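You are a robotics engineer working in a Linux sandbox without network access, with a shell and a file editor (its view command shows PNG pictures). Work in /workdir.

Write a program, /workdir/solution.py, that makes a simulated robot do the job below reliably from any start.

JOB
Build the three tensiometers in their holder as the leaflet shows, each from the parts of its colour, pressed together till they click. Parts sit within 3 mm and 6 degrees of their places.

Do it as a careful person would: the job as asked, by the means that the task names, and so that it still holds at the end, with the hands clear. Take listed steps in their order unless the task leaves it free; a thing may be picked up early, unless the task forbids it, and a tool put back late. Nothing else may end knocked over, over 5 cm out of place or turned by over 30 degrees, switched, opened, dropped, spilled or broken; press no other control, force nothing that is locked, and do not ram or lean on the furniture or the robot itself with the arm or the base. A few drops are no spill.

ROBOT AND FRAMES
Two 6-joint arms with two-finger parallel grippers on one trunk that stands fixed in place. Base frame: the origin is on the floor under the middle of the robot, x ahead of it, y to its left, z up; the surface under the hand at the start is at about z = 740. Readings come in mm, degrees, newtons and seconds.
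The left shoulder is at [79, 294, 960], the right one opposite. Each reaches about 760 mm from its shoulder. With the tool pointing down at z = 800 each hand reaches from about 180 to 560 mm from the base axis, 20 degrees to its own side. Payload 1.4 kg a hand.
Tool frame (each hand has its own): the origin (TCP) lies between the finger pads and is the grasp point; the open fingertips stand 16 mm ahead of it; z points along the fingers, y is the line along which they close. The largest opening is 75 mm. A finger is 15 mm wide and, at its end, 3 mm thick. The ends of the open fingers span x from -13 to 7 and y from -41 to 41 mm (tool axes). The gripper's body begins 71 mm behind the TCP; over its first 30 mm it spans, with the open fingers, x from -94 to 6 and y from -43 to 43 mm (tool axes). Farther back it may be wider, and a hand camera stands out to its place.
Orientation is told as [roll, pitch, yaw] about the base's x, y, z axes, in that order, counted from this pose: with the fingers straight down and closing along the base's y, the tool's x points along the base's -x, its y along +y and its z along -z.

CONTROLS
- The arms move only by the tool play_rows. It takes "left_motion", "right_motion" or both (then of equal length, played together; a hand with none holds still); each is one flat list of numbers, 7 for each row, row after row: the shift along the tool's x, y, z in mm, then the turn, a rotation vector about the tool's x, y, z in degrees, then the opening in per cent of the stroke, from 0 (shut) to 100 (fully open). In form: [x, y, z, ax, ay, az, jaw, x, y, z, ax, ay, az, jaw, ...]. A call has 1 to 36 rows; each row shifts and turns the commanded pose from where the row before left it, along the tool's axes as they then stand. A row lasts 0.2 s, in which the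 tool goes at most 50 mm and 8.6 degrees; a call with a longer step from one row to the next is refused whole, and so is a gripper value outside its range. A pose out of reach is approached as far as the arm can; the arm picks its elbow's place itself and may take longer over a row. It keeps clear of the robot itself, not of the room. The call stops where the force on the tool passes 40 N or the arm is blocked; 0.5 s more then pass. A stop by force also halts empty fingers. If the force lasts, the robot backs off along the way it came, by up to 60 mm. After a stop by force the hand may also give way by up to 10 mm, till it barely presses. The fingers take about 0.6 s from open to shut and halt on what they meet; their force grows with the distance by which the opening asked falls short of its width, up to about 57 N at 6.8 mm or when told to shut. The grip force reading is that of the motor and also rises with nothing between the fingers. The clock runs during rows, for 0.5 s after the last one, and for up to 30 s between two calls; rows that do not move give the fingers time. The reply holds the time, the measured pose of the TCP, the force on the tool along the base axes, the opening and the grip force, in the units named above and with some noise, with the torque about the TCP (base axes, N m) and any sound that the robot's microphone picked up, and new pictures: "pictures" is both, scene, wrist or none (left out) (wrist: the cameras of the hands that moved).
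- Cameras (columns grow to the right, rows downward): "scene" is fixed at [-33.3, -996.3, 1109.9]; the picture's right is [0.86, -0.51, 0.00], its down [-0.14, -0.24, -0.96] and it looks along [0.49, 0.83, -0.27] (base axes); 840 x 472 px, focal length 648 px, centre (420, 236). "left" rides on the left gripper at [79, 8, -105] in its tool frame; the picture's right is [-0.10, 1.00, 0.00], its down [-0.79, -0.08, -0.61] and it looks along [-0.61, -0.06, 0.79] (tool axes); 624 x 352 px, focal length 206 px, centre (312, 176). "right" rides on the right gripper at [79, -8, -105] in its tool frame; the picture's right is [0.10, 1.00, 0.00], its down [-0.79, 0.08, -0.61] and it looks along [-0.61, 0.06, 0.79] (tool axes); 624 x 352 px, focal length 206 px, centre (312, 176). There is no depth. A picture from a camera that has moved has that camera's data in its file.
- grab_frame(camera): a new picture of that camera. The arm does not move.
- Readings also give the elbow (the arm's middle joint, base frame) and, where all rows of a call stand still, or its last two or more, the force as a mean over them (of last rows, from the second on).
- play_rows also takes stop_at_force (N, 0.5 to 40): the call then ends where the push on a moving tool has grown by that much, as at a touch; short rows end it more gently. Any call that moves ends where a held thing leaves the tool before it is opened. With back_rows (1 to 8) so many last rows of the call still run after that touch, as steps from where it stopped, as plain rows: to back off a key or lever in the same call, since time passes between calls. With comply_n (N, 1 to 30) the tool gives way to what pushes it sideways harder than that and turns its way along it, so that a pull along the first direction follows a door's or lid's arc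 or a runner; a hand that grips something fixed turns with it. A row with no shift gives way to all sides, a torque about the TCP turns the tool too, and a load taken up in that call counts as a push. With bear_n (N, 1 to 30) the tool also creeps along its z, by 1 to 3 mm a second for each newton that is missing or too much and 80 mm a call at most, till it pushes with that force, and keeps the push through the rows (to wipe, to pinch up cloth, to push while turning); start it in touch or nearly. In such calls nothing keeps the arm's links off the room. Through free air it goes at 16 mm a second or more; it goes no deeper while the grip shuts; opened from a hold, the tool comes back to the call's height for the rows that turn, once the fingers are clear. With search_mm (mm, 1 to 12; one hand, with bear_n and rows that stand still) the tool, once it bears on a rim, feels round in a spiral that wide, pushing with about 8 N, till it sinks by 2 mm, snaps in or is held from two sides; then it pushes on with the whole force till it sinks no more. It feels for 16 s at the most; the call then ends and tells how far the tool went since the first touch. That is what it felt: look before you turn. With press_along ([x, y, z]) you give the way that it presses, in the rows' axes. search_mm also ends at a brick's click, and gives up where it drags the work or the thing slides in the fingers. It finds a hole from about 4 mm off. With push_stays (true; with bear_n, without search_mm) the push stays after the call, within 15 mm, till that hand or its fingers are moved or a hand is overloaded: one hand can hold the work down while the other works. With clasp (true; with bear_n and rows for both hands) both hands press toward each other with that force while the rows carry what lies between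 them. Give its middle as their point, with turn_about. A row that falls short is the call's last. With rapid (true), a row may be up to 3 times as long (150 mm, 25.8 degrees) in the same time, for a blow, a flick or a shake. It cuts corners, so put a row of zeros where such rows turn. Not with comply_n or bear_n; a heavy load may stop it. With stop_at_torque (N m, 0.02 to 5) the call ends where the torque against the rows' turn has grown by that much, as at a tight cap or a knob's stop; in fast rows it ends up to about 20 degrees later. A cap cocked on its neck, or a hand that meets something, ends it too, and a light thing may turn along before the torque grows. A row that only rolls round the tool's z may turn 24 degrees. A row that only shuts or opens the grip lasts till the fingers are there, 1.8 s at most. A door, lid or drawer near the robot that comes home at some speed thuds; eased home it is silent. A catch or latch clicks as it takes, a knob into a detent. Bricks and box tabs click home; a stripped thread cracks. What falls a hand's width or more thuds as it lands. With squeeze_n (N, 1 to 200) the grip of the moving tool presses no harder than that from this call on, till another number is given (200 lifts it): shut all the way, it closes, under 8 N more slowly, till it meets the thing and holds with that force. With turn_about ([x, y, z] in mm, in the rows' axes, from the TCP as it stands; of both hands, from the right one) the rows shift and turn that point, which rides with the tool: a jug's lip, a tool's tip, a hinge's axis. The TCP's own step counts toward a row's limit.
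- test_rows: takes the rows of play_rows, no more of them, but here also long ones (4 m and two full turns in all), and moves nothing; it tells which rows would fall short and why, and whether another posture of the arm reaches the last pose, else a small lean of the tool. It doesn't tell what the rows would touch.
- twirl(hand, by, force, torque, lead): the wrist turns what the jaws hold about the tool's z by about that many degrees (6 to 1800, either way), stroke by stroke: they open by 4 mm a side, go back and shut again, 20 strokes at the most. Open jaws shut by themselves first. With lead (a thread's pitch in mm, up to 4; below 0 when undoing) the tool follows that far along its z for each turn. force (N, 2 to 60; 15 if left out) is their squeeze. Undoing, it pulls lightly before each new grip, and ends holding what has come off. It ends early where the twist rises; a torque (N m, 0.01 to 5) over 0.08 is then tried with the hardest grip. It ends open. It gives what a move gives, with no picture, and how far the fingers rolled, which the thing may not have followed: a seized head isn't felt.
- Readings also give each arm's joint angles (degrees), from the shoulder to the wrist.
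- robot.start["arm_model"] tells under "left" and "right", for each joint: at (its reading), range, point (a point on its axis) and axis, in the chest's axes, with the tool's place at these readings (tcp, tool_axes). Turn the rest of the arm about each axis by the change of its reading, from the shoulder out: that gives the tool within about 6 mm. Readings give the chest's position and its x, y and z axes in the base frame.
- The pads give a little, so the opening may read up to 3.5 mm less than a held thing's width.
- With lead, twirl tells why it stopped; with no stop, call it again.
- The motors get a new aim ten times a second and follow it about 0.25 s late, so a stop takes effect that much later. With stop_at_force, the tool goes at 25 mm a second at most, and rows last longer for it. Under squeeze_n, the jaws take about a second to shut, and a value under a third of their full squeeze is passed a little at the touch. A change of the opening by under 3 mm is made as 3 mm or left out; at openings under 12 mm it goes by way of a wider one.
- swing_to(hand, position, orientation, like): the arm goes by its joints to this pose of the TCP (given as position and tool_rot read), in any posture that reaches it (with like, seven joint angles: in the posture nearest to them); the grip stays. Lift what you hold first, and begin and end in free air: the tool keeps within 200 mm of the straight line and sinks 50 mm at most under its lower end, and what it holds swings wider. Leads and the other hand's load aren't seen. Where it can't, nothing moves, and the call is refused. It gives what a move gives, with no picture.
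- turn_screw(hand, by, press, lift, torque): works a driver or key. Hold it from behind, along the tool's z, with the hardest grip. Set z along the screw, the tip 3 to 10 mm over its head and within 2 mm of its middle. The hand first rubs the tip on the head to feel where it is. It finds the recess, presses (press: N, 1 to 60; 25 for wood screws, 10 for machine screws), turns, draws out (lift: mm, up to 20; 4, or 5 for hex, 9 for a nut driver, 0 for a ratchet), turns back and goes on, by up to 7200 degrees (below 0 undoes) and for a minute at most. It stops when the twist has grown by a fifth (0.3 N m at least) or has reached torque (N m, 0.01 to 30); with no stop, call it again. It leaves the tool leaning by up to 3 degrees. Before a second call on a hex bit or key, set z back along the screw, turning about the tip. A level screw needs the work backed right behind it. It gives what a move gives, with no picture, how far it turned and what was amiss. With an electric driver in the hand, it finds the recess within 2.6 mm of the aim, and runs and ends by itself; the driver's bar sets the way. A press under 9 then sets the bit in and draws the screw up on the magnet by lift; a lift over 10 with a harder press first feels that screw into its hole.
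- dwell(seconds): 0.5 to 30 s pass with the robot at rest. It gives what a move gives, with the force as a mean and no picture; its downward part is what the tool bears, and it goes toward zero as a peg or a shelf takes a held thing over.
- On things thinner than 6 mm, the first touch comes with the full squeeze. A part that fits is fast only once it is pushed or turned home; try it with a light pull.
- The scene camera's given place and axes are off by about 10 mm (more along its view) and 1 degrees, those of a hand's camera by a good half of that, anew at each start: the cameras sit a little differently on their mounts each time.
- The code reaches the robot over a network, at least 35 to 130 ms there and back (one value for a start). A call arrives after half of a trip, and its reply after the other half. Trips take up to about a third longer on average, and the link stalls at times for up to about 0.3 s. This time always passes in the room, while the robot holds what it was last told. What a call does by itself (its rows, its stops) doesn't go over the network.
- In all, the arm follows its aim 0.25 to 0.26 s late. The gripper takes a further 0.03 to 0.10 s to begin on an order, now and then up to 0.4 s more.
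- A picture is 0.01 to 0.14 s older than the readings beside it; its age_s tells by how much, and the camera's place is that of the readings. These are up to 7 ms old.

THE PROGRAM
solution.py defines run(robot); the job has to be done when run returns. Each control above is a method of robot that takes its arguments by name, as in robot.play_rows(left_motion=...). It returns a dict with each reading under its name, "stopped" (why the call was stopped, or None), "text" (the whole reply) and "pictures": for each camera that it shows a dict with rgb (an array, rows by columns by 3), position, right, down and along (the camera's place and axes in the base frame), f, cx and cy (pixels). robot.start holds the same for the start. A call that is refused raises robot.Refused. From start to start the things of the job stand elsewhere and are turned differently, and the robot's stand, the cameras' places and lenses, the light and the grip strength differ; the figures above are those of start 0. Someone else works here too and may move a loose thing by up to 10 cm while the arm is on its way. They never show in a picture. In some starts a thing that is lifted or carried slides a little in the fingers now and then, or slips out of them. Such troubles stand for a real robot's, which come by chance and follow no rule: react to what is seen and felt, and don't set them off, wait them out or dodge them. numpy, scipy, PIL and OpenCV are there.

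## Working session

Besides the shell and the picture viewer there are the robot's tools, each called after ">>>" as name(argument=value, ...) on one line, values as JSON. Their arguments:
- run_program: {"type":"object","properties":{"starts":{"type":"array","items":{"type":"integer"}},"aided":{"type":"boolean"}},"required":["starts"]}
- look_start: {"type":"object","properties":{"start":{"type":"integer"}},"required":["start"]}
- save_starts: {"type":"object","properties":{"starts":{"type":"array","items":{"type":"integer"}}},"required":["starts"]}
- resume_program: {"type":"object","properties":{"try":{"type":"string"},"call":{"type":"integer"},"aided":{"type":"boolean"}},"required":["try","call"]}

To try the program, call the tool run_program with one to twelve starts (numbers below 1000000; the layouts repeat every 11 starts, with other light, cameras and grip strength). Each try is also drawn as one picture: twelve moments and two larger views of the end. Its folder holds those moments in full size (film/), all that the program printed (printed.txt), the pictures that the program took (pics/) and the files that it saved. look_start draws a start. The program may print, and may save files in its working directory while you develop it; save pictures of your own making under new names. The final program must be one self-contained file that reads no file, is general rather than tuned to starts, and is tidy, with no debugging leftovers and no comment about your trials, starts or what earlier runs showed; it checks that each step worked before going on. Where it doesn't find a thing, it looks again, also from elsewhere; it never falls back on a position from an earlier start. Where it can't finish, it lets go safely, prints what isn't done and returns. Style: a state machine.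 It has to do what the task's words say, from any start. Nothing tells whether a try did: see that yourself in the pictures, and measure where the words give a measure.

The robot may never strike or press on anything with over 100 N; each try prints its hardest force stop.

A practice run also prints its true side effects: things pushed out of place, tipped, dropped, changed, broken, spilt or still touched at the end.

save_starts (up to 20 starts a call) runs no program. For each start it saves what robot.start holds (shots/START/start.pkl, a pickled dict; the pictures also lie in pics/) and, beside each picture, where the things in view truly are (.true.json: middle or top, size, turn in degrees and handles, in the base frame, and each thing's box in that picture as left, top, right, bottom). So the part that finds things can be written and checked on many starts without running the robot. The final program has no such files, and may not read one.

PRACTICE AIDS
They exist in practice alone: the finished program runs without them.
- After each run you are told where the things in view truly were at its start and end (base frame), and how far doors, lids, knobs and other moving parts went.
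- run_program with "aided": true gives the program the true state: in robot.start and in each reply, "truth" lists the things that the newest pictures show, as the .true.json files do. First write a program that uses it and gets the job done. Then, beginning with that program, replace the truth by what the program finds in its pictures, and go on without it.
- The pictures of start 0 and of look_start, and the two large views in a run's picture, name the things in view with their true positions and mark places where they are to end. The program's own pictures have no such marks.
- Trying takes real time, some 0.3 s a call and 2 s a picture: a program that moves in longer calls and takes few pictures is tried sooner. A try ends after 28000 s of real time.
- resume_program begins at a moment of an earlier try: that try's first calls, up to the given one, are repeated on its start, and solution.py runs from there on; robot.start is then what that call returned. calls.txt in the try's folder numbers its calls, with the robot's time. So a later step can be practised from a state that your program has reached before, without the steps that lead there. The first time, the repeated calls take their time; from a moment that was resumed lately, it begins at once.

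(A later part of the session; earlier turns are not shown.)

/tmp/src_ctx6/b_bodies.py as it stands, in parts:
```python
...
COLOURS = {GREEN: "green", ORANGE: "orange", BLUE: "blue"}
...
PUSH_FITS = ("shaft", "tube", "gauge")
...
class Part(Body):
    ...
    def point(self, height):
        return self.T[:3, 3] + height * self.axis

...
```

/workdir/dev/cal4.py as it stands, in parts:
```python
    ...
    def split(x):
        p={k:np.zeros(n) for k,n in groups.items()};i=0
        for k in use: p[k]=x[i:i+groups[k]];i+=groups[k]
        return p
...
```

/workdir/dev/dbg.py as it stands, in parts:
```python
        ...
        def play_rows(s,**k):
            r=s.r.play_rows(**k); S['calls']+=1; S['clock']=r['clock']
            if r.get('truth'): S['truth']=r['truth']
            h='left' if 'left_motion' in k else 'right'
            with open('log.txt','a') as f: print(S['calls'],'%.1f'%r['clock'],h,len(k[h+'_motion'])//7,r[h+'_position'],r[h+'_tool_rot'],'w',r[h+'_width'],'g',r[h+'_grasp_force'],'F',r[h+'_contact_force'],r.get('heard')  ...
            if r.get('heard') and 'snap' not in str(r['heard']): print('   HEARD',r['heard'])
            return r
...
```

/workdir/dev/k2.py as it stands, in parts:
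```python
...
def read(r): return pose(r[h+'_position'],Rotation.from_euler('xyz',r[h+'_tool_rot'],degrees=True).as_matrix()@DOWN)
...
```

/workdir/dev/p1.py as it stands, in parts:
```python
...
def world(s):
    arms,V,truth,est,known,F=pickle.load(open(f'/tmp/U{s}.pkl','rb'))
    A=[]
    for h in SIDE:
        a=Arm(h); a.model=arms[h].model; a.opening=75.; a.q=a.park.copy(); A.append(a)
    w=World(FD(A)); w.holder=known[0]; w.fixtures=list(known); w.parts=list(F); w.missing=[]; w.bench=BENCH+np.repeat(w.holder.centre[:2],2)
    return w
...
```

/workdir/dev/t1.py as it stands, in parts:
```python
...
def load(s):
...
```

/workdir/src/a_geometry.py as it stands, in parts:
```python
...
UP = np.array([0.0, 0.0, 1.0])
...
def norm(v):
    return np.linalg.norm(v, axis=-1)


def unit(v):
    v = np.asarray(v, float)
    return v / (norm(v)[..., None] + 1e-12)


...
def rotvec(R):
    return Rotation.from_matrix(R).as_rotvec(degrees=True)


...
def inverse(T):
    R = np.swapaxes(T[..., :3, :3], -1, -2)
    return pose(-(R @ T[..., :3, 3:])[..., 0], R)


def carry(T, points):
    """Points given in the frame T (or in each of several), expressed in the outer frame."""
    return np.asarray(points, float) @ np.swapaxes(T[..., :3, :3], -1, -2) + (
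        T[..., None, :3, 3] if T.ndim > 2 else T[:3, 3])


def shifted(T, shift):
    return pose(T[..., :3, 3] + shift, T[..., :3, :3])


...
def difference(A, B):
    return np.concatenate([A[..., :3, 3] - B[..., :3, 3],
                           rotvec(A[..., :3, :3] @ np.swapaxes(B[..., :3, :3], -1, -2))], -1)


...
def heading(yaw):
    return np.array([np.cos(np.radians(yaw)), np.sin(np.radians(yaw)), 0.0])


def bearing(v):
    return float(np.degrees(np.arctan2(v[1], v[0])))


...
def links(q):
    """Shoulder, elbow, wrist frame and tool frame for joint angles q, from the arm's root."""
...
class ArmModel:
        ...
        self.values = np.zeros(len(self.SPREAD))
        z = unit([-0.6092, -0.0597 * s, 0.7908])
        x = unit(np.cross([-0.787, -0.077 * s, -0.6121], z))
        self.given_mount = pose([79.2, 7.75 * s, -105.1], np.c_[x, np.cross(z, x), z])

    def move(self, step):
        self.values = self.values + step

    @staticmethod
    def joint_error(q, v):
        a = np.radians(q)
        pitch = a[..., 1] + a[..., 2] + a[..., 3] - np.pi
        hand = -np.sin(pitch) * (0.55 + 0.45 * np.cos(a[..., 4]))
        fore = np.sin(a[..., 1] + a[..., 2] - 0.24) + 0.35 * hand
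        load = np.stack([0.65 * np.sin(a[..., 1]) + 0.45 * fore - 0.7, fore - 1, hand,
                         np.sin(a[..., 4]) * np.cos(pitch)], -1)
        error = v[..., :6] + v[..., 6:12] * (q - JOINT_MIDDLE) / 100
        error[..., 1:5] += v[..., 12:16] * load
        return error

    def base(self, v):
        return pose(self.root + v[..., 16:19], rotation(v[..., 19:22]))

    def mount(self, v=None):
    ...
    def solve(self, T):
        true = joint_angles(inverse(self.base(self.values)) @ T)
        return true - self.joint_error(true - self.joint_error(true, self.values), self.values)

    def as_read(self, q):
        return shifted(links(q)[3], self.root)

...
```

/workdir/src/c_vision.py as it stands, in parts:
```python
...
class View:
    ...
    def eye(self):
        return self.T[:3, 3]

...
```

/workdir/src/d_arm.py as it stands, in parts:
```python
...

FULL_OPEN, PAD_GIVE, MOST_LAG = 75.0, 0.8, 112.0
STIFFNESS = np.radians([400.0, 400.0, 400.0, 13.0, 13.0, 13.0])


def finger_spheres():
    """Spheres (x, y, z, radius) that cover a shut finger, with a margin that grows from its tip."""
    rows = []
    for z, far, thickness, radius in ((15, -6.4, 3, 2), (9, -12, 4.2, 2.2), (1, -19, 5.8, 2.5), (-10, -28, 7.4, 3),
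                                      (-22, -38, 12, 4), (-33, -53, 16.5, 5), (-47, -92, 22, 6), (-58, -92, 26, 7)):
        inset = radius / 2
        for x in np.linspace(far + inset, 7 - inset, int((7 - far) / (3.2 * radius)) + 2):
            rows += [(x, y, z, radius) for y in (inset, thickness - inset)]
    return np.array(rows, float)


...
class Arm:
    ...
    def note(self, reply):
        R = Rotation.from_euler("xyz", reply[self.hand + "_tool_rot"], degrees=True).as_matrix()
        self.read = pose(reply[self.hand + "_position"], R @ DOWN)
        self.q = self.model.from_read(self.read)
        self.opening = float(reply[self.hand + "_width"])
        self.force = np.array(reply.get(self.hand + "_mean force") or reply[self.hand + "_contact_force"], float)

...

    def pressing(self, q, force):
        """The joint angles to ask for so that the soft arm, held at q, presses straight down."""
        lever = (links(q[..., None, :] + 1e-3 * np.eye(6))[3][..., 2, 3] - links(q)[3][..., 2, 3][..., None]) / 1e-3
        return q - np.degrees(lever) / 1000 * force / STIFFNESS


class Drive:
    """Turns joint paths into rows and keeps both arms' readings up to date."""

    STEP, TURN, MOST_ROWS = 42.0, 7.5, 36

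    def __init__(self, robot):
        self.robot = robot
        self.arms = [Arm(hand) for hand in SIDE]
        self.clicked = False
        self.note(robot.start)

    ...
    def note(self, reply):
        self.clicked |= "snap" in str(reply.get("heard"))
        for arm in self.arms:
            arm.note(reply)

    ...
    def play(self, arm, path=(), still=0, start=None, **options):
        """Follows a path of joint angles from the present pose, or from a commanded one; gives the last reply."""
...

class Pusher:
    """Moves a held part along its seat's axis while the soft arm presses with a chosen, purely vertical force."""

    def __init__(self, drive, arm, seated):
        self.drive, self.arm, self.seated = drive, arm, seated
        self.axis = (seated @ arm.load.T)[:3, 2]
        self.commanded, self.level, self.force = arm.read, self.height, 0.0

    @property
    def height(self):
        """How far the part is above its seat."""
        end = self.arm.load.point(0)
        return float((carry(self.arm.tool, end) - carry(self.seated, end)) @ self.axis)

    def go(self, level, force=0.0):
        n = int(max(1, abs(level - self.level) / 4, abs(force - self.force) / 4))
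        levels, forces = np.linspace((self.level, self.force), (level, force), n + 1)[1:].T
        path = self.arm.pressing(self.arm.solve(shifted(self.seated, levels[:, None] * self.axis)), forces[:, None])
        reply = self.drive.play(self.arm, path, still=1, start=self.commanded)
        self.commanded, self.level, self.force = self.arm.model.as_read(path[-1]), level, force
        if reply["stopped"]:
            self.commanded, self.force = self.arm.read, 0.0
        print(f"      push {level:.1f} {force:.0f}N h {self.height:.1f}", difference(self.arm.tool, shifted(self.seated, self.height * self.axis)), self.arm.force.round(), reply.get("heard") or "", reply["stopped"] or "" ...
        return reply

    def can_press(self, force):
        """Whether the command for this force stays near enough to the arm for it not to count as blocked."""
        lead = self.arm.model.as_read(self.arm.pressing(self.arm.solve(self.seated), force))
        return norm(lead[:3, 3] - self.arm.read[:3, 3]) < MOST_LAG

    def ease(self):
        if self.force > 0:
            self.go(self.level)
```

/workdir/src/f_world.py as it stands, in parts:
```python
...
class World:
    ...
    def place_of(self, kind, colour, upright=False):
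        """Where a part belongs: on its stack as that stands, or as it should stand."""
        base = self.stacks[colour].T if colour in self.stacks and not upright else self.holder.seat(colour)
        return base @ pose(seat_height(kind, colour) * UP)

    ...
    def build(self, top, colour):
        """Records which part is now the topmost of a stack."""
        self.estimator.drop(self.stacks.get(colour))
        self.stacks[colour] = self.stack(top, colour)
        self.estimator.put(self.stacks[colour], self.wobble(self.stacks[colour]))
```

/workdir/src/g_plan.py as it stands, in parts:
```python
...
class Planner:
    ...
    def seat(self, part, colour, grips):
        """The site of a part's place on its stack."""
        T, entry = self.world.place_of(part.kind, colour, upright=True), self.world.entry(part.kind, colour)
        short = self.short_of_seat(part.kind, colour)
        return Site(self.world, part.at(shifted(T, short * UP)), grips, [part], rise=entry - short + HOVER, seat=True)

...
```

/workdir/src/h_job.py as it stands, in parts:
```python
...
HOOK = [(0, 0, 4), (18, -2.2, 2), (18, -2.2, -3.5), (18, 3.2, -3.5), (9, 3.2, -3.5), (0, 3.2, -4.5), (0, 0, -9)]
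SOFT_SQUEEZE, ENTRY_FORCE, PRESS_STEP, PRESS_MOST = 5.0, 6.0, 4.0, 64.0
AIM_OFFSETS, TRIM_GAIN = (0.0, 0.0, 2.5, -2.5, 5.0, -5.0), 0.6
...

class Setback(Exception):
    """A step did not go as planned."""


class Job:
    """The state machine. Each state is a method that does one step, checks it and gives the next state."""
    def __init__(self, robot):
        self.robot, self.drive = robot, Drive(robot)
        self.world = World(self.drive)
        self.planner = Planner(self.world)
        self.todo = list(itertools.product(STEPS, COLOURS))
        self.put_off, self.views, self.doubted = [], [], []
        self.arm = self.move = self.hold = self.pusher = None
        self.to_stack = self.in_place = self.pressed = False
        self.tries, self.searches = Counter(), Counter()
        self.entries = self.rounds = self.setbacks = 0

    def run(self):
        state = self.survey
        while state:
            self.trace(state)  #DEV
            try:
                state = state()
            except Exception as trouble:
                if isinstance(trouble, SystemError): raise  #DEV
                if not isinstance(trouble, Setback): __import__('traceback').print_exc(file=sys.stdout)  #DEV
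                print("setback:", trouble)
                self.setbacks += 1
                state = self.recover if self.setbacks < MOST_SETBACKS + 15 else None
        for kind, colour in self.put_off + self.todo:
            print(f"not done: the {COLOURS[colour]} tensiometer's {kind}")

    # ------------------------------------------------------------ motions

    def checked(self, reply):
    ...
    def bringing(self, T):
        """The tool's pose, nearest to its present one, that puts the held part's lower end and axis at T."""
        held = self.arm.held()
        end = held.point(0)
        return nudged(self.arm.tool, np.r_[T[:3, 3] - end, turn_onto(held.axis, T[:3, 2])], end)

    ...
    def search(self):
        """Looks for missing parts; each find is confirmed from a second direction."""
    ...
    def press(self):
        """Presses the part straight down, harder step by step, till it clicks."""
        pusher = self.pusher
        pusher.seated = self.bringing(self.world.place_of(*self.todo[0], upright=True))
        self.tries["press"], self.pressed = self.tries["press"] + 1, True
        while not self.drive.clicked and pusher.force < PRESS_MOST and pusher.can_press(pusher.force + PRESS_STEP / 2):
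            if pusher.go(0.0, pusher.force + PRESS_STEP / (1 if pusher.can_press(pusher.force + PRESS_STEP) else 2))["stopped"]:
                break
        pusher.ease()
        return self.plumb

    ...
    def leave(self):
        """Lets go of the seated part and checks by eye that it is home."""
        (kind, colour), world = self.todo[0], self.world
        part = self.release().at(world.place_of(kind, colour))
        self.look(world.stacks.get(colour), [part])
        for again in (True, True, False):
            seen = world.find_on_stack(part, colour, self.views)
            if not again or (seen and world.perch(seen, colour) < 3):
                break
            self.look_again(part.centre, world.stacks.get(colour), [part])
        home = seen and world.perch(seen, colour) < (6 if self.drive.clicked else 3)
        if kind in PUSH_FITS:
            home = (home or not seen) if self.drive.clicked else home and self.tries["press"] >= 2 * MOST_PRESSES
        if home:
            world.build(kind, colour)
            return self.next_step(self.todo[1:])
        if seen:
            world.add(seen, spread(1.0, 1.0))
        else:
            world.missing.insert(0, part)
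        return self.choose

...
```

```bash
cd /workdir; cat > dev/pr.py <<'EOF'
"""press summary: per press, max force, sink, click, then check"""
import sys,re
for run in sys.argv[1:]:
    print('==',run); name='';cur=None
    for l in open(run+'/printed.txt'):
        m=re.match(r'\[(\d+) .*?\] (\w+) ?(.*)',l)
        if m:
            if m[2]=='approach': name=' '.join(m[3].split()[:2])+' '+re.search(r'(left|right) lean \S+ h\S+',m[3])[0]
            if m[2]=='press': cur=[m[1],name,[],[]]
            if m[2]=='choose' and cur:
                p=max(cur[2],key=lambda r:r[0]) if cur[2] else (0,0,0,'')
                print(cur[0],cur[1],'F',p[0],'h',p[1],'Fz',p[2],p[3],'| end h',cur[2][-1][1] if cur[2] else '',cur[3]); cur=None
        elif cur and l.startswith('      push'):
            m=re.match(r' +push \S+ (\d+)N h (\S+) \[.*?\] \[(.*?)\](.*)',l); cur[2].append((int(m[1]),m[2],m[3].split()[-1],m[4].strip()[:30]))
        elif cur and l.startswith('   check'): cur[3].append(re.sub(r'\s+',' ',l.split('at')[1]).strip())
EOF
python dev/pr.py runs/032_start43 runs/032_start40 | cut -c1-170
```

```text
== runs/032_start43
170 green shaft left lean 82 h44 F 20 h -12.3 Fz 16.  | end h 1.7 ['0.0 [-1.1 1.1 3.3] 1.1', '0.0 [0.3 0. 3.2] 0.5', '0.0 [0.6 0.4 1.4] 0.5']
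196 green shaft right lean 45 h41 F 30 h -12.8 Fz 21.  | end h 1.8 ['0.0 [0.7 0.4 1.9] 0.1']
220 green shaft left lean 52 h42 F 28 h -13.0 Fz 20.  | end h 1.9 ['0.0 [ 0.6 -0.2 1.3] 0.3']
255 green shaft right lean 68 h42 F 30 h -16.9 Fz 21.  | end h 1.6 ['0.0 [0.3 0. 2.1] 0.3']
278 green shaft right lean 45 h41 F 34 h -16.1 Fz 22.  | end h 1.1 ['0.0 [ 0.1 -0.1 1.9] 0.4']
304 green shaft left lean 52 h42 F 32 h -14.2 Fz 22.  | end h 2.6 ['0.0 [ 0.5 -0.3 1. ] 0.4']
341 orange shaft right lean 60 h58 F 24 h -12.3 Fz 16.  | end h 1.2 ['4.0 [1.6 0.2 1.3] 0.2']
361 orange shaft right lean 38 h81 F 28 h -12.4 Fz 19. snap | end h -2.1 ['0.0 [-0. 0.1 -0.2] 1.2']
394 blue shaft right lean 75 h77 F 22 h -12.0 Fz 17.  | end h 2.8 ['0.0 [0.9 0.1 1.1] 0.2']
420 blue shaft right lean 38 h97 F 32 h -11.9 Fz 21. snap | end h -1.1 ['0.0 [-0.2 0.2 0.4] 0.7']
556 green tube left lean 52 h37 F 18 h -7.5 Fz 16. snap | end h 1.8 ['0.0 [ 0.1 -0.2 1.9] 0.7']
599 orange tube right lean 82 h9 F 16 h -9.4 Fz 13. snap | end h -0.7 ['0.0 [0.7 0.4 1. ] 1.4']
629 blue tube right lean 75 h40 F 22 h -14.2 Fz 18.  | end h 1.3 ['4.0 [-1.1 -0.6 2.1] 0.4']
652 blue tube right lean 45 h36 F 36 h -20.3 Fz 28. snap | end h -2.5 ['0.0 [-0. 0. 0.2] 0.1']
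693 green gauge left lean 75 h26 F 22 h -11.8 Fz 16.  | end h 5.4 ['4.0 [-0.7 0.2 4.2] 2.8', '4.0 [-1.3 0.2 3.9] 1.9', '4.0 [-1.5 2. 4.1] 1.1']
727 green gauge right lean 52 h23 F 20 h -8.9 Fz 16. snap | end h 2.4 ['0.0 [0.2 0.3 2. ] 1.5']
764 orange gauge right lean 52 h23 F 24 h -11.7 Fz 20. snap | end h -0.9 ['0.0 [0.7 0.4 2. ] 1.0']
795 blue gauge right lean 52 h23 F 28 h -17.8 Fz 22. snap | end h -1.1 ['12.0 [2.5 0.6 3.7] 3.4', '0.0 [-1.1 1.1 2.2] 0.9']
== runs/032_start40
219 green shaft left lean 30 h41 F 32 h -8.3 Fz 22. snap | end h -0.1 ['0.0 [-0. -0.3 0.3] 0.4']
254 orange shaft left lean 45 h81 F 36 h -16.4 Fz 22.  | end h 0.6 ['0.0 [ 1.6 -1. -0.7] 0.4']
278 orange shaft right lean 22 h56 F 48 h -14.8 Fz 28. snap | end h -1.5 ['0.0 [-0.7 -0.2 -0.8] 0.9']
315 blue shaft left lean 60 h50 F 26 h -13.7 Fz 18. snap | end h -0.6 ['0.0 [ 1. -0.9 0.3] 0.2']
416 green tube right lean 75 h39 F 22 h -11.4 Fz 19.  | end h 2.4 ['4.0 [1.4 1. 3. ] 1.3']
440 green tube left lean 30 h36 F 32 h -8.3 Fz 22. snap | end h 0.6 ['0.0 [0.1 0.3 1.3] 0.3']
477 orange tube left lean 68 h8 F 24 h -11.7 Fz 19.  | end h 3.2 ['0.0 [ 1.9 -1.3 1.7] 1.1']
498 orange tube right lean 30 h36 F 28 h -7.8 Fz 20. snap | end h -0.5 ['4.0 [1.5 1. 2.8] 1.5']
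554 blue tube left lean 105 h8 F 20 h -12.6 Fz 17.  | end h 2.1 ['4.0 [ 0.4 -0.1 6.7] 1.0', '0.0 [-1.1 3.5 1.7] 0.6']
577 blue tube right lean 30 h36 F 32 h -9.5 Fz 21. snap | end h -0.9 ['4.0 [1.5 0.4 1.8] 0.3']
613 green gauge right lean 45 h23 F 18 h -4.9 Fz 12. snap | end h 1.0 ['0.0 [0. 0.5 0.7] 2.8']
646 orange gauge right lean 90 h26 F 26 h -15.5 Fz 20. snap | end h 1.0 ['0.0 [ 0.3 -0.2 2.3] 2.3']
679 blue gauge right lean 38 h22 F 28 h -8.0 Fz 20. snap | end h 0.5 ['0.0 [-0.3 -0.5 1.4] 2.6']
```

```bash
cd /workdir; grep -h -i "blocked" runs/*/log.txt | cut -c1-260 | head -8; grep -l -i "blocked" runs/*/printed.txt | head; grep -l "bear_n" runs/*/*.py runs/*/calls.txt 2>/dev/null | head; ls runs/032_start43 | grep -v -E '^(L|load)' | head -20 | tr '\n' ' '; sed -n '196,206p' runs/032_start43/calls.txt | cut -c1-200; python dev/pr.py runs/032_start39 runs/032_start41 runs/032_start42 runs/029_start35 runs/029_start37 runs/029_start38 | awk '/==/{print;next}{printf "%s:%s/%s%s  ", substr($3,1,2),$9,$13,($14=="snap"?"*":"")} END{print ""}'
```

```text
220 372.5 left 2 [514.1, -108.4, 876.9] [0.6, -38.8, -40.2] w 18.8 g 57.1 F [-4.0, 4.5, 9.9] snap stopped in row 2 (left hand): the arm was blocked; the commanded pose is now the measured one
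468 710.0 right 2 [515.7, -207.7, 969.4] [-2.4, -54.6, 13.9] w 25.1 g 57.2 F [1.1, 1.4, 2.6]  stopped in row 2 (right hand): the arm was blocked; the commanded pose is now the measured one
411 795.5 right 2 [506.0, -204.5, 1005.0] [4.0, -63.4, 5.8] w 25.1 g 58.2 F [-1.8, -0.2, 3.1] snap stopped in row 2 (right hand): the arm was blocked; the commanded pose is now the measured one
202 323.9 left 2 [514.1, -202.1, 951.1] [-1.5, -63.8, -50.5] w 18.8 g 56.0 F [-3.3, 3.6, 4.5]  stopped in row 2 (left hand): the arm was blocked; the commanded pose is now the measured one
636 1339.5 right 2 [512.0, -112.7, 958.2] [5.2, -61.2, 14.3] w 25.0 g 56.0 F [-1.7, -1.4, 2.7] snap stopped in row 2 (right hand): the arm was blocked; the commanded pose is now the measured one
358 565.1 right 2 [548.1, -303.4, 958.0] [114.6, -88.4, -143.9] w 19.0 g 55.1 F [1.5, 0.3, 1.8]  stopped in row 2 (right hand): the arm was blocked; the commanded pose is now the measured one
runs/018_start3/printed.txt
runs/024_start0/printed.txt
runs/024_start1/printed.txt
runs/024_start3/printed.txt
runs/029_start35/printed.txt
calls.txt ck_0032.pkl ck_0067.pkl ck_0076.pkl ck_0103.pkl ck_0151.pkl ck_0188.pkl ck_0212.pkl ck_0236.pkl ck_0272.pkl ck_0294.pkl ck_0319.pkl ck_0354.pkl ck_0376.pkl ck_0409.pkl ck_0411.pkl ck_0413.pkl ck_0435.pkl ck_0456.pkl ck_0479.pkl 196 426.5 s play_rows
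197 427.4 s play_rows
198 428.4 s play_rows
199 429.4 s play_rows
200 430.5 s play_rows
201 431.4 s play_rows
202 432.4 s play_rows
203 433.4 s play_rows
204 434.4 s play_rows
205 436.6 s play_rows
206 437.6 s play_rows
== runs/032_start39
sh:26/20.*  sh:28/17.*  sh:22/20.*  tu:24/19.*  tu:22/17.*  tu:26/22.  tu:36/25.*  ga:38/27.*  ga:24/16.*  ga:20/18.*  == runs/032_start41
sh:28/21.*  sh:32/21.  sh:32/23.*  sh:24/16.  sh:36/24.*  tu:20/16.*  tu:28/23.*  tu:16/13.*  ga:20/18.*  ga:22/17.*  ga:28/22.*  == runs/032_start42
sh:32/23.*  sh:40/20.*  sh:28/16.  sh:40/26.*  tu:24/20.  tu:32/24.*  tu:20/17.*  tu:28/21.*  ga:22/17.*  ga:24/21.*  ga:20/18.*  == runs/029_start35
sh:22/16.  sh:20/18.*  sh:34/20.  sh:40/26.*  sh:34/2.  tu:16/14.*  tu:20/15.*  ga:24/17.  ga:36/21.*  ga:30/22.*  sh:20/15.*  tu:20/16.*  ga:30/24.*  == runs/029_start37
sh:26/18.  sh:32/22.*  sh:32/20.*  sh:32/17.  sh:40/26.*  tu:30/24.*  tu:30/24.*  tu:32/22.*  ga:20/18.*  ga:28/22.*  ga:22/16.  ga:28/21.*  == runs/029_start38
sh:22/19.  sh:28/21.*  sh:28/19.*  tu:28/21.*  tu:20/16.*  ga:28/21.*  ga:22/19.*  
```

```bash
cd /workdir; echo /workdir/runs/032_start43/ck_0188.pkl > /tmp/resume; cat > /tmp/exp.py <<'EOF'
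state=job.choose
while state.__name__!='press':
    job.trace(state); state=state()
arm=job.arm; p=job.pusher; d=job.drive
p.seated=job.bringing(job.world.place_of(*job.todo[0],upright=True))
def lag(): return norm(p.commanded[:3,3]-arm.read[:3,3])
def ramp_up():
    while not d.clicked and p.can_press(p.force+2):
        p.go(0.0,p.force+(4 if p.can_press(p.force+4) else 2)); print('lag',round(lag()))
print('q',arm.q)
ramp_up()
p.ease()
print('--- bear')
down=arm.read[:3,:3].T@(-UP)
for k in range(3):
    r=job.robot.play_rows(**{arm.hand+'_motion':[0,0,0,0,0,0,0]*20},bear_n=30,press_along=down.tolist(),push_stays=True)
    d.note(r); print(r['text'][:900].replace('\n',' | ')); print('h',p.height,difference(arm.tool,p.seated))
    if r['stopped'] or d.clicked: break
EOF
```

```text
(no output)
```

>>> resume_program(try="runs/032_start43", call=188)

```text
start 43: the program ran to its end; ended at 442 s after 19 calls; force stops 0; side effects: tm shaft0 is still touched; picture: runs/033_start43/film.png
truly, at the start (base frame, mm): ceramic cup middle [671.0, 76.0, 778.0], turned 80.0 degrees; drip collar middle [410.0, -185.0, 746.0], turned -134.0 degrees; ceramic cup middle [549.0, -218.0, 752.0], turned 6.0 degrees; drip collar middle [531.0, -160.0, 746.0], turned -90.0 degrees; ceramic cup middle [555.0, 318.0, 778.0], turned 45.0 degrees; drip collar middle [459.0, 12.0, 746.0], turned 11.0 degrees; shaft middle [418.0, 338.0, 751.0], turned -178.0 degrees; sight tube middle [683.0, -485.0, 753.0], turned 145.0 degrees; vacuum gauge middle [389.0, -215.0, 757.0], turned 160.0 degrees; shaft middle [525.0, 195.0, 807.0], turned -102.0 degrees; sight tube middle [680.0, -357.0, 753.0], turned 90.0 degrees; vacuum gauge middle [457.0, -487.0,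 757.0], turned 64.0 degrees; shaft middle [542.0, 275.0, 827.0], turned -102.0 degrees; sight tube middle [465.0, -259.0, 753.0], turned 134.0 degrees; vacuum gauge middle [411.0, -366.0, 757.0], turned -4.0 degrees; cup rack middle [481.0, 204.0, 757.0], turned -102.0 degrees
truly, at the end (base frame, mm): ceramic cup middle [616.0, -14.0, 790.0], turned 70.0 degrees; drip collar middle [410.0, -185.0, 746.0], turned -134.0 degrees; ceramic cup middle [615.0, -110.0, 790.0], turned 112.0 degrees; drip collar middle [531.0, -160.0, 746.0], turned -90.0 degrees; ceramic cup middle [615.0, -204.0, 790.0], turned 34.0 degrees; drip collar middle [459.0, 12.0, 746.0], turned 11.0 degrees; shaft middle [620.0, -11.0, 854.0], turned 153.0 degrees; sight tube middle [683.0, -485.0, 753.0], turned 145.0 degrees; vacuum gauge middle [389.0, -215.0, 757.0], turned 160.0 degrees; shaft middle [525.0, 195.0, 807.0], turned -102.0 degrees; sight tube middle [680.0, -357.0, 753.0], turned 90.0 degrees; vacuum gauge middle [457.0, -487.0, 757.0], turned 64.0 degrees; shaft middle [542.0, 275.0, 827.0], turned -102.0 degrees; sight tube middle [465.0, -259.0, 753.0], turned 134.0 degrees; vacuum gauge middle [411.0, -366.0, 757.0], turned -4.0 degrees; leaflet middle [894.0, 16.0, 873.0], turned -89.0 degrees
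[188 0s r205] choose 
[188 0s r206] approach green shaft at [597. -22. 854.] t0 right lean 45 h41 cost 3.5 open 34 -> STACK
   look 34 target [72 80] c [597.2 -21.5 854. ] t0.4
   look 35 target [79 98] c [597.4 -21.5 853.8] t0.7
[196 426s r212] grasp 
q [27.5 49.8 66.8 12.6  3.   1.6]
      push 0.0 4N h -0.2 [ 0.5 -0.9 -0.   0.1 -0.1 -0.1] [4. 3. 5.]  
lag 17
      push 0.0 8N h -1.2 [-1.2 -0.7  0.  -0.1  0.1  0.1] [6. 4. 6.]  
lag 32
      push 0.0 12N h -3.6 [-3.1 -1.9  0.  -0.2  0.6  0.1] [4. 2. 9.]  
lag 45
      push 0.0 16N h -5.6 [-4.2 -1.4  0.  -0.3  0.9  0.1] [-3. -1. 13.]  
lag 59
      push 0.0 20N h -7.0 [-5.6 -2.2  0.  -0.4  1.   0.2] [ 4.  2. 15.]  
lag 73
      push 0.0 24N h -10.0 [-6.5 -3.5  0.1 -1.   2.1  0.1] [ 3.  2. 17.]  
lag 86
      push 0.0 28N h -11.0 [-8.1 -4.   0.  -1.2  2.3  0.2] [ 6.  2. 20.]  
lag 100
      push 0.0 30N h -11.9 [-8.6 -4.3  0.  -1.4  2.5  0.3] [ 5.  4. 22.]  
lag 106
      push 0.0 0N h 2.0 [ 0.4  0.4 -0.   0.2 -0.4  0.1] [4. 3. 1.]  
--- bear
clock: 441.5 | left_position: [290.9, 299.6, 1018.1] | left_tool_rot: [0.2, -7.4, 0.1] | left_contact_force: [0.0, 0.4, 1.1] | left_mean force: [0.33, -0.03, -0.06] | left_ft_torque: [0.07, -0.01, -0.02] | left_width: 34.4 | left_grasp_force: 0.1 | left_joint angles: [0.2, -5.6, 0.0, 100.3, 77.8, 90.2, 0.3] | left_elbow: [54.1, 300.1, 1223.0] | right_position: [613.2, 0.5, 871.7] | right_tool_rot: [5.2, -54.4, 25.0] | right_contact_force: [-17.0, -8.5, 31.1] | right_mean force: [-12.65, -6.88, 25.87] | right_still pressing with: 30 | right_ft_torque: [-0.49, 0.52, -0.1] | right_width: 18.8 | right_grasp_force: 51.7 | right_joint angles: [27.6, 49.8, 0.0, 73.3, 2.4, 86.9, 1.5] | right_elbow: [256.1, -196.9, 1129.9] | right joints allow a turn about the tool's z of: [110.0, -120.0] | chest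 position: [-1.0, -0.2, 959.9] | chest axes: [[1.0, 0.0, 0.0011], [0.0, 1.0, 0.0003], [-0.0011, -0.0003, 1.0]] | heard: snap
h -14.92037436748163 [  6.4   4.3 -15.1   1.6  -2.7   0.3]
END real 228 calls 207
```

```bash
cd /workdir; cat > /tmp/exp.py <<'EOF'
state=job.choose
while state.__name__!='press':
    job.trace(state); state=state()
arm=job.arm; p=job.pusher; d=job.drive
p.seated=job.bringing(job.world.place_of(*job.todo[0],upright=True))
def lag(): return norm(p.commanded[:3,3]-arm.read[:3,3])
p.go(0.0,26); print(lag())
q=arm.solve(p.seated)
def lead(F,s):
    J=(links(q+1e-3*np.eye(6))[3][:,:3,3]-links(q)[3][:3,3])/1e-3
    fw=heading(bearing(links(q)[3][:3,3]-links(q)[2][:3,3]))
    return q+np.degrees(J@(F*(s*fw-UP)))/1000/STIFFNESS
for F in range(30,62,4):
    ok=[s for s in np.arange(0,.6,.02) if norm(arm.model.as_read(lead(F,s))[:3,3]-arm.read[:3,3])<108]
    if not ok: break
    L=lead(F,ok[0]); r=d.play(arm,[L],still=1,start=p.commanded); p.commanded=arm.model.as_read(L)
    print(F,'slant %.2f'%ok[0],'lag',round(lag()),'F',arm.force,difference(arm.tool,p.seated),r.get('heard'),r['stopped'])
    if r['stopped']: break
p.force=20; p.ease()
print('--- overshoot')
for extra in (8,14,20):
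    p=Pusher(d,arm,p.seated); p.go(0.0,28); print('lag',lag())
    L=lead(28+extra,0); T=arm.model.as_read(L); st=inverse(p.commanded)@T
    row=[*st[:3,3],*rotvec(st[:3,:3]),0]
    r=job.robot.play_rows(**{arm.hand+'_motion':row+[0]*7},rapid=True); d.note(r)
    print(extra,round(norm(st[:3,3])),'F',arm.force,difference(arm.tool,p.seated),r.get('heard'),r['stopped'])
    p.commanded=arm.read if r['stopped'] else T; p.force=4; p.go(0,0)
EOF
```

```text
(no output)
```

>>> resume_program(try="runs/032_start43", call=188)

```text
start 43: the program ran to its end; ended at 446 s after 24 calls; force stops 0; side effects: tm shaft0 is still touched; picture: runs/034_start43/film.png
truly, at the start (base frame, mm): ceramic cup middle [671.0, 76.0, 778.0], turned 80.0 degrees; drip collar middle [410.0, -185.0, 746.0], turned -134.0 degrees; ceramic cup middle [549.0, -218.0, 752.0], turned 6.0 degrees; drip collar middle [531.0, -160.0, 746.0], turned -90.0 degrees; ceramic cup middle [555.0, 318.0, 778.0], turned 45.0 degrees; drip collar middle [459.0, 12.0, 746.0], turned 11.0 degrees; shaft middle [418.0, 338.0, 751.0], turned -178.0 degrees; sight tube middle [683.0, -485.0, 753.0], turned 145.0 degrees; vacuum gauge middle [389.0, -215.0, 757.0], turned 160.0 degrees; shaft middle [525.0, 195.0, 807.0], turned -102.0 degrees; sight tube middle [680.0, -357.0, 753.0], turned 90.0 degrees; vacuum gauge middle [457.0, -487.0, 757.0], turned 64.0 degrees; shaft middle [542.0, 275.0, 827.0], turned -102.0 degrees; sight tube middle [465.0, -259.0, 753.0], turned 134.0 degrees; vacuum gauge middle [411.0, -366.0, 757.0], turned -4.0 degrees; cup rack middle [481.0, 204.0, 757.0], turned -102.0 degrees
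truly, at the end (base frame, mm): ceramic cup middle [615.0, -15.0, 790.0], turned 70.0 degrees; drip collar middle [410.0, -185.0, 746.0], turned -134.0 degrees; ceramic cup middle [615.0, -110.0, 790.0], turned 112.0 degrees; drip collar middle [531.0, -160.0, 746.0], turned -90.0 degrees; ceramic cup middle [615.0, -204.0, 790.0], turned 34.0 degrees; drip collar middle [459.0, 12.0, 746.0], turned 11.0 degrees; shaft middle [614.0, -15.0, 853.0], turned 152.0 degrees; sight tube middle [683.0, -485.0, 753.0], turned 145.0 degrees; vacuum gauge middle [389.0, -215.0, 757.0], turned 160.0 degrees; shaft middle [525.0, 195.0, 807.0], turned -102.0 degrees; sight tube middle [680.0, -357.0, 753.0], turned 90.0 degrees; vacuum gauge middle [457.0, -487.0, 757.0], turned 64.0 degrees; shaft middle [542.0, 275.0, 827.0], turned -102.0 degrees; sight tube middle [465.0, -259.0, 753.0], turned 134.0 degrees; vacuum gauge middle [411.0, -366.0, 757.0], turned -4.0 degrees; leaflet middle [894.0, 16.0, 873.0], turned -89.0 degrees
[188 0s r0] choose 
[188 0s r1] approach green shaft at [597. -22. 854.] t0 right lean 45 h41 cost 3.5 open 34 -> STACK
   look 34 target [76 85] c [597.  -21.6 854.2] t0.8
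   look 35 target [80 97] c [597.3 -21.5 853.9] t0.7
[196 426s r7] grasp 
      push 0.0 26N h -10.4 [-8.2 -2.7  0.1 -1.   1.6  0.2] [ 6.  3. 18.]  
92.04814921746416
30 slant 0.00 lag 105 F [ 1.   1.2 20.3] [ -9.3  -3.5 -12.1  -1.5   2.1   0.2] None None
34 slant 0.12 lag 105 F [ 5.3  3.3 22.3] [ -9.3  -4.4 -14.3  -1.5   2.    0.2] None None
38 slant 0.20 lag 105 F [ 3.   2.3 23.5] [ -9.9  -4.4 -18.1  -1.8   2.2   0.3] None None
42 slant 0.28 lag 105 F [-0.9 -0.3 23.7] [ -9.9  -4.4 -19.7  -1.8   2.3   0.3] snap None
46 slant 0.34 lag 106 F [-4.7 -0.3 26.9] [ -9.4  -5.  -20.4  -1.8   2.4   0.3] None None
50 slant 0.40 lag 106 F [ 1.5  1.7 31.7] [ -9.4  -4.7 -21.3  -1.9   2.6   0.1] None None
54 slant 0.44 lag 107 F [ 3.8  1.7 34.4] [ -9.4  -4.5 -22.   -1.8   2.4   0.1] None None
58 slant 0.50 lag 105 F [-6.9 -3.2 34.3] [ -8.4  -4.2 -22.6  -1.8   2.5   0.1] None None
      push 0.0 0N h -0.2 [-0.1 -1.4  0.  -0.3 -0.   0. ] [4. 2. 4.]  
--- overshoot
      push 0.0 28N h -12.0 [-8.4 -2.7  0.1 -1.1  2.1  0.2] [ 2.  0. 18.]  
lag 98.74881017473514
8 31 F [-6.3 -3.6  7.6] [ 1.2  2.2 -3.2  0.4 -1.1  0.2] None stopped in row 2 (right hand): the arm was blocked; the commanded pose is now the measured one
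      push 0.0 0N h -1.4 [ 1.5  1.6 -0.   0.  -0.4  0.1] [-2. -2.  1.]  
      push 0.0 28N h -2.0 [ 0.7 -0.3 -0.   0.3 -0.6  0. ] [-4. -3.  5.]  stopped in row 8 (right hand): the arm was blocked; the commanded pose is now the measured one
lag 0.0
Traceback (most recent call last):
  File "/workdir/dev/dbg.py", line 75, in run
    if os.path.exists('/tmp/exp.py'): exec(open('/tmp/exp.py').read(),dict(G,job=job,S=S))
                                      ~~~~^^^^^^^^^^^^^^^^^^^^^^^^^^^^^^^^^^^^^^^^^^^^^^^^
  File "<string>", line 25, in <module>
  File "/workdir/dev/dbg.py", line 13, in play_rows
    r=s.r.play_rows(**k); S['calls']+=1; S['clock']=r['clock']
Refused: row 1 steps farther than a row can; nothing moved
END real 24 calls 211
```

```bash
cd /workdir; rm /tmp/exp.py; python - <<'EOF'
def sub(f,a,b):
    s=open(f).read(); assert s.count(a)==1,(f,a,s.count(a))
    open(f,'w').write(s.replace(a,b))
A,B,C,D,E,F,G,H=['src/%s.py'%n for n in 'a_geometry b_bodies c_vision d_arm e_finding f_world g_plan h_job'.split()]
s=open(D).read()
a=s.index('    def pressing(self'); b=s.index('\n\nclass Drive')
s=s[:a]+'''    @staticmethod
    def pressing(q, force, slant=0.0):
        """The joint angles to ask for so that the soft arm, held at q, presses down; an outward slant spares the wrist."""
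        wrist, tool = (T[..., :3, 3] for T in links(q)[2:])
        levers = (links(q[..., None, :] + 1e-3 * np.eye(6))[3][..., :3, 3] - tool[..., None, :]) / 1e-3
        push = force * (slant * unit((tool - wrist) * [1, 1, 0]) - UP)
        return q + np.degrees((levers * push[..., None, :]).sum(-1)) / 1000 / STIFFNESS
'''+s[b:]
a=s.index('class Pusher')
s=s[:a]+'''class Pusher:
    """Moves a held part along its seat's axis while the soft arm presses down with a chosen force."""

    def __init__(self, drive, arm, seated):
        self.drive, self.arm, self.seated = drive, arm, seated
        self.axis = (seated @ arm.load.T)[:3, 2]
        self.commanded, self.level, self.force, self.slant = arm.read, self.height, 0.0, 0.0

    @property
    def height(self):
        """How far the part is above its seat."""
        end = self.arm.load.point(0)
        return float((carry(self.arm.tool, end) - carry(self.seated, end)) @ self.axis)

    def go(self, level, force=0.0, slant=0.0):
        n = int(max(1, abs(level - self.level) / 4, abs(force - self.force) / 4))
        levels, forces, slants = np.linspace((self.level, self.force, self.slant), (level, force, slant), n + 1)[1:].T[..., None]
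        path = self.arm.pressing(self.arm.solve(shifted(self.seated, levels * self.axis)), forces, slants)
        if np.isnan(path).any():
            raise Setback(f"the {self.arm.hand} arm can't reach that far")
        reply = self.drive.play(self.arm, path, still=1, start=self.commanded)
        self.commanded, self.level, self.force, self.slant = self.arm.model.as_read(path[-1]), level, force, slant
        if reply["stopped"]:
            self.commanded, self.level, self.force = self.arm.read, self.height, 0.0
        print(f"      push {level:.1f} {force:.0f}N h {self.height:.1f}", difference(self.arm.tool, shifted(self.seated, self.height * self.axis)), self.arm.force.round(), reply.get("heard") or "", reply["stopped"] or "", f"s{slant:.2f}" if slant else "")  #DEV
        return reply

    def harder(self):
        """Presses one step harder, as straight as can be without the arm counting as blocked; tells whether more is to be had."""
        arm, force, slants = self.arm, self.force + PRESS_STEP, np.arange(self.slant, MOST_SLANT, 0.02)
        leads = arm.pressing(arm.solve(self.seated)[None], force, slants[:, None])
        slants = slants[norm(arm.model.as_read(leads)[:, :3, 3] - arm.read[:3, 3]) < MOST_LAG]
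        return len(slants) > 0 and not self.go(0.0, force, slants[0])["stopped"] and norm(arm.force) < MOST_FORCE

    def ease(self):
        self.go(max(self.level, 0.0))
'''
s=s.replace('''FULL_OPEN, PAD_GIVE, MOST_LAG = 75.0, 0.8, 112.0
''','''FULL_OPEN, PAD_GIVE = 75.0, 0.8
PRESS_STEP, MOST_FORCE, MOST_SLANT, MOST_LAG = 4.0, 33.0, 0.55, 109.0
''')
s=s.replace('''def finger_spheres():''','''class Setback(Exception):
    """A step did not go as planned."""


def finger_spheres():''')
open(D,'w').write(s)
sub(H,'''class Setback(Exception):
    """A step did not go as planned."""


''','')
sub(H,"SOFT_SQUEEZE, ENTRY_FORCE, PRESS_STEP, PRESS_MOST = 5.0, 6.0, 4.0, 64.0","SOFT_SQUEEZE, ENTRY_FORCE = 5.0, 6.0")
sub(H,'''        while not self.drive.clicked and pusher.force < PRESS_MOST and pusher.can_press(pusher.force + PRESS_STEP / 2):
            if pusher.go(0.0, pusher.force + PRESS_STEP / (1 if pusher.can_press(pusher.force + PRESS_STEP) else 2))["stopped"]:
                break
        pusher.ease()
''','''        owing = any(step[1] == self.todo[0][1] for step in self.silent)
        while (owing or not self.drive.clicked) and pusher.harder():
            pass
        pusher.go(0.0)
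''')
sub(D,'''
    def ease(self):
        self.go(max(self.level, 0.0))
''','')
sub(H,"self.put_off, self.views, self.doubted = [], [], []","self.put_off, self.silent, self.views, self.doubted = [], [], [], []")
sub(H,'''        if home:
            world.build(kind, colour)
''','''        if home:
            self.silent += [(kind, colour)] * (kind in PUSH_FITS and not self.drive.clicked)
            world.build(kind, colour)
''')
sub(H,'''            print(f"not done: the {COLOURS[colour]} tensiometer's {kind}")
''','''            print(f"not done: the {COLOURS[colour]} tensiometer's {kind}")
        for kind, colour in self.silent:
            print(f"pressed, but not heard to click: the {COLOURS[colour]} tensiometer's {kind}")
''')
EOF
sed -n '526,538p' runs/032_start41/log.txt | cut -c1-130; grep -n -A12 "^\[5[01][0-9] .*approach" runs/032_start41/printed.txt | cut -c1-150 | head -14;  sed -n '566,573p' runs/032_start41/log.txt | cut -c1-130
```

```text
526 1034.2 right 2 [510.8, -109.6, 994.1] [0.9, -38.2, 20.1] w 46.3 g 60.3 F [0.3, 0.6, 15.8]  
527 1035.2 right 2 [509.3, -109.8, 992.4] [0.9, -37.8, 20.1] w 46.3 g 59.8 F [-0.6, -0.5, 17.4] snap 
528 1037.1 right 6 [513.3, -109.3, 997.9] [1.0, -39.3, 20.0] w 46.3 g 60.2 F [-3.3, -0.2, 0.5]  
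529 1038.1 right 2 [515.1, -108.4, 998.2] [1.1, -39.8, 19.9] w 46.8 g 8.5 F [-2.7, -1.6, -0.9]  
530 1042.3 right 18 [518.0, -106.8, 998.3] [1.5, -40.1, 19.8] w 46.8 g 9.0 F [3.8, 1.1, 1.9]  
531 1043.3 right 2 [516.7, -106.7, 998.2] [1.3, -40.4, 19.9] w 46.8 g 8.7 F [2.6, 1.9, 3.1]  
532 1044.3 right 2 [516.2, -106.6, 998.1] [1.1, -40.3, 20.1] w 46.8 g 8.9 F [-0.1, -0.3, 0.5]  
533 1045.3 right 2 [516.7, -107.1, 997.9] [1.0, -39.9, 20.1] w 46.8 g 8.7 F [-3.6, -1.1, -0.6]  
534 1046.3 right 2 [517.1, -106.9, 997.8] [1.0, -40.1, 20.1] w 46.8 g 8.7 F [0.2, -0.6, 1.6]  
535 1047.4 right 2 [517.4, -107.6, 997.4] [1.1, -40.1, 20.0] w 46.8 g 9.0 F [-5.7, -1.7, -1.9]  
536 1049.0 right 2 [517.7, -107.4, 997.7] [1.2, -40.2, 19.9] w 61.8 g 0.1 F [1.2, 1.0, 1.4]  
537 1051.0 right 7 [476.6, -122.3, 1044.1] [0.4, -39.0, 20.6] w 61.8 g 0.0 F [0.2, 0.1, -1.0]  
538 1052.0 right 2 [476.6, -122.3, 1044.2] [0.4, -39.0, 20.6] w 61.8 g 0.1 F [1.5, -0.9, -0.9]  
372:[502 992s r854] approach orange gauge at [ 443. -418.  769.] t1 right lean 38 h22 cost 1.4 open 62 -> STACK
373-   look 96 target [69 84] c [ 442.8 -417.6  769.4] t0.6
374-   look 97 target [70 96] c [ 443.  -417.5  769.4] t0.8
375-[508 1007s r862] grasp 
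376-   look 98 load 0.71 d [ 1.6  0.3 -0.9  1.4] lean 39
377-[511 1012s r867] carry w 46.3
378-[512 1019s r874] line_up 
379-   look 99 target [109 115] c [ 506.7 -108.7  862.9] t0.2 load 0.67 d [ 1.7  0.3 -1.7  0.5] lean 38
380-   look 100 target [120 136] c [ 506.7 -108.6  862.9] t0.2 load 0.73 d [ 1.7  0.2 -1.9  0.4] lean 38
381-[518 1026s r881] enter 
382-      push 6.5 0N h 7.3 [ 0.7  0.1 -0.   0.   0.2 -0.1] [2. 0. 0.]  
383-      push 2.3 0N h 3.5 [ 1.4  0.4 -0.   0.1  0.1 -0.1] [6. 3. 3.]  
384-      push 0.0 0N h 3.3 [ 2.6  1.  -0.   0.3 -0.6 -0.1] [4. 0. 3.]  
566 1097.5 right 8 [510.6, -203.7, 1037.7] [-0.2, -39.5, 10.9] w 46.8 g 59.8 F [1.0, 0.1, 4.1]  
567 1098.5 right 2 [513.2, -202.7, 1037.8] [-0.2, -39.9, 10.9] w 47.3 g 9.0 F [-3.5, -0.1, -1.2]  
568 1102.7 right 18 [515.8, -203.0, 1038.2] [-0.3, -40.3, 11.1] w 47.3 g 8.6 F [4.6, 0.7, 2.5]  
569 1103.7 right 2 [515.7, -204.3, 1038.1] [-0.3, -40.8, 11.1] w 47.3 g 9.6 F [6.6, 1.9, 4.4]  
570 1104.7 right 2 [515.7, -203.3, 1038.0] [-0.4, -41.1, 11.1] w 47.3 g 9.1 F [3.6, 0.1, 3.5]  
571 1105.7 right 2 [515.5, -203.6, 1037.9] [-0.3, -40.6, 10.8] w 47.3 g 9.0 F [-3.6, -1.2, -1.2]  
572 1107.0 right 2 [515.3, -204.5, 1037.4] [-1.1, -40.6, 11.4] w 62.3 g 0.1 F [0.4, 0.1, 1.0]  
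573 1109.0 right 7 [474.4, -210.4, 1086.4] [-1.2, -40.0, 11.6] w 62.3 g 0.1 F [-0.4, -0.7, -1.1]  
```

```bash
cd /workdir; awk '/^\[474 /,/^\[595 /' runs/032_start39/printed.txt | cut -c1-150 | head -64
```

```text
[474 951s r826] choose 
[474 951s r827] approach blue tube at [ 425. -499.  758.] t113 right lean 75 h9 cost 4.3 open 40 -> STACK
   look 100 target [68 83] c [ 424.2 -498.5  758.4] t113.3
   look 101 target [ 86 101] c [ 424.2 -498.3  758.4] t113.1
[480 966s r837] grasp 
   look 102 load 0.69 d [ 0.1 -0.2 -0.1  0.9] lean 76
[483 970s r841] carry w 24.6
[485 978s r849] line_up 
   look 103 target [31 49] c [ 561.5 -302.1  859.9] t2.1 load 0.74 d [ 0.3 -0.3 -0.1  0.2] lean 75
   look 104 target [51 56] c [ 563.2 -302.   860. ] t1.2 load 0.72 d [-0.  -0.2  0.3  0.4] lean 75
[491 985s r857] enter 
      push 6.8 0N h 9.8 [ 1.9 -0.5 -0.1 -0.1 -0.6 -0. ] [-1.  0.  3.]  
      push 4.8 0N h 9.7 [ 2.8 -1.  -0.2 -0.  -1.1 -0. ] [-2.  1.  2.]  
      push 4.7 2N h 9.3 [ 2.8 -0.7 -0.1 -0.1 -0.9 -0. ] [-2.  0.  3.]  
      push 4.3 4N h 8.3 [ 2.  -0.9 -0.2 -0.1 -1.  -0. ] [-1. -0.  5.]  
      push 3.3 6N h 7.4 [ 1.6 -1.1 -0.1 -0.  -0.9 -0.1] [0. 0. 8.]  
      push 7.4 0N h 7.1 [ 1.1 -0.5  0.   0.   0.1  0.1] [-2.  1. -3.]  
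      push 16.8 0N h 14.7 [ 0.7 -0.   0.1 -0.   0.4 -0. ] [ 3. -0. -3.]  
[498 992s r867] line_up 
   look 105 target [50 56] c [ 566.9 -303.1  860. ] t1.0 load 0.71 d [ 0.1 -0.3  0.1  0.3] lean 75
   look 106 target [52 56] c [ 568.3 -303.1  860. ] t2.0 load 0.74 d [ 0.1 -0.3  0.1  0.2] lean 75
[503 998s r873] enter 
      push 6.8 0N h 9.6 [ 1.4 -0.1 -0.1  0.1 -0.4  0.1] [ 0. -0.  3.]  
      push 4.6 0N h 9.6 [ 1.7 -0.3 -0.2  0.1 -0.8 -0. ] [0. 0. 3.]  
      push 4.6 2N h 8.6 [ 1.9 -0.3 -0.2  0.1 -0.8 -0. ] [-1.  0.  3.]  
      push 3.6 4N h 7.9 [ 1.6  0.6 -0.2  0.1 -1.   0.1] [ 0. -0.  6.]  
      push 2.9 6N h 7.1 [ 1.7  0.2 -0.2  0.2 -0.7  0.1] [ 0. -1.  7.]  
      push 7.1 0N h 10.2 [ 2.8  0.6 -0.2  0.2 -0.7  0.2] [-1. -0. -1.]  
      push 16.8 0N h 16.3 [0.8 0.6 0.  0.2 0.2 0.1] [ 6. -1. -0.]  
[510 1005s r881] line_up 
   look 107 target [53 57] c [ 568.5 -303.1  859.8] t2.1 load 0.75 d [ 0.3 -0.3 -0.2  0.3] lean 75
   look 108 target [50 56] c [ 566.9 -303.6  859.6] t1.2 load 0.74 d [ 0.2 -0.3 -0.1  0.2] lean 75
[514 1010s r887] enter 
      push 6.8 0N h 9.8 [ 0.2 -0.  -0.1 -0.1 -0.3 -0.1] [-0. -0.  3.]  
      push 4.8 0N h 9.9 [ 1.3 -0.2 -0.2 -0.1 -0.9 -0.1] [-0. -0.  3.]  
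      push 4.9 2N h 9.5 [ 0.8 -0.6 -0.2 -0.1 -1.1 -0.1] [0. 0. 2.]  
      push 4.5 4N h 8.8 [ 0.5 -0.  -0.2 -0.  -1.  -0. ] [2. 0. 4.]  
      push 3.8 6N h 7.8 [-0.1 -0.5 -0.1 -0.  -0.8 -0.1] [ 2. -0.  6.]  
      push 7.8 0N h 10.2 [ 0.7 -1.9 -0.1  0.1 -0.7 -0.1] [2. 1. 1.]  
      push 16.8 0N h 17.3 [-0.5 -0.8 -0.1  0.1 -0.5  0.1] [ 3.  0. -1.]  
[521 1017s r895] line_up 
   look 109 target [52 57] c [ 566.8 -303.4  859.6] t1.3 load 0.74 d [ 0.3 -0.3 -0.1  0.4] lean 75
   look 110 target [51 56] c [ 567.2 -303.2  859.7] t1.9 load 0.74 d [ 0.3 -0.2 -0.2  0.4] lean 75
[525 1021s r899] enter 
      push 6.8 0N h 9.2 [ 1.2 -0.  -0.1  0.  -0.6 -0. ] [ 0. -1.  3.]  
      push 4.2 0N h 9.2 [ 1.4 -0.  -0.3  0.  -1.2 -0. ] [ 0. -1.  3.]  
      push 4.2 2N h 8.3 [ 1.8 -0.  -0.3 -0.2 -1.4  0.1] [ 1. -0.  5.]  
      push 3.3 4N h 7.4 [ 2.1 -0.4 -0.3 -0.3 -1.3 -0.1] [0. 0. 6.]  
      push 2.4 6N h 6.7 [ 1.9  0.1 -0.3 -0.2 -1.2 -0.2] [-1. -0.  8.]  
      push 6.7 0N h 9.6 [ 2.9  0.6 -0.4 -0.3 -1.4 -0.2] [ 1. -0. -2.]  
      push 16.8 0N h 15.1 [ 0.  -0.2 -0.  -0.3 -0.1 -0.3] [ 1. -0. -4.]  
[532 1028s r908] line_up 
   look 111 target [52 58] c [ 566.6 -303.2  859.7] t1.7 load 0.73 d [ 0.5 -0.3 -0.4  0.4] lean 75
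   look 112 target [53 57] c [ 566.2 -303.1  859.7] t1.7 load 0.73 d [ 0.2 -0.3 -0.   0.2] lean 75
[538 1034s r914] enter 
      push 6.8 0N h 9.7 [ 0.8  0.  -0.1 -0.  -0.7 -0.1] [ 0. -0.  2.]  
      push 4.7 0N h 9.7 [ 0.8  0.  -0.2  0.  -1.1 -0. ] [-0. -0.  2.]  
      push 4.7 2N h 9.0 [ 1.  -0.2 -0.3  0.1 -1.2  0.3] [-2.  1.  5.]  
      push 4.0 4N h 8.2 [ 1.2  0.1 -0.3  0.1 -1.2  0.2] [ 0. -0.  7.]  
      push 3.2 6N h 7.6 [ 0.9  0.4 -0.3  0.2 -1.4  0.2] [-2.  1.  6.]  
      push 7.6 0N h 10.5 [ 1.3  0.7 -0.3  0.1 -1.3  0.3] [ 5. -1.  1.]  
      push 16.8 0N h 16.4 [-0.3  0.6 -0.1  0.1 -0.7  0.3] [-0. -1. -2.]  
[545 1042s r922] line_up 
   look 113 target [52 56] c [ 566.9 -303.2  859.6] t2.2 load 0.73 d [ 0.3 -0.3 -0.1  0.2] lean 75
```

```bash
cd /workdir; python - <<'EOF'
import cv2,numpy as np
ims=[cv2.imread('runs/032_start39/L%03d.jpg'%n) for n in (103,104,106,110)]
print(ims[0].shape)
c=[cv2.resize(i[150:704,424:824],None,fx=1.0,fy=1.0) for i in ims]
cv2.imwrite('v/s.png',np.hstack(c))
EOF
```

```text
(704, 1248, 3)
```

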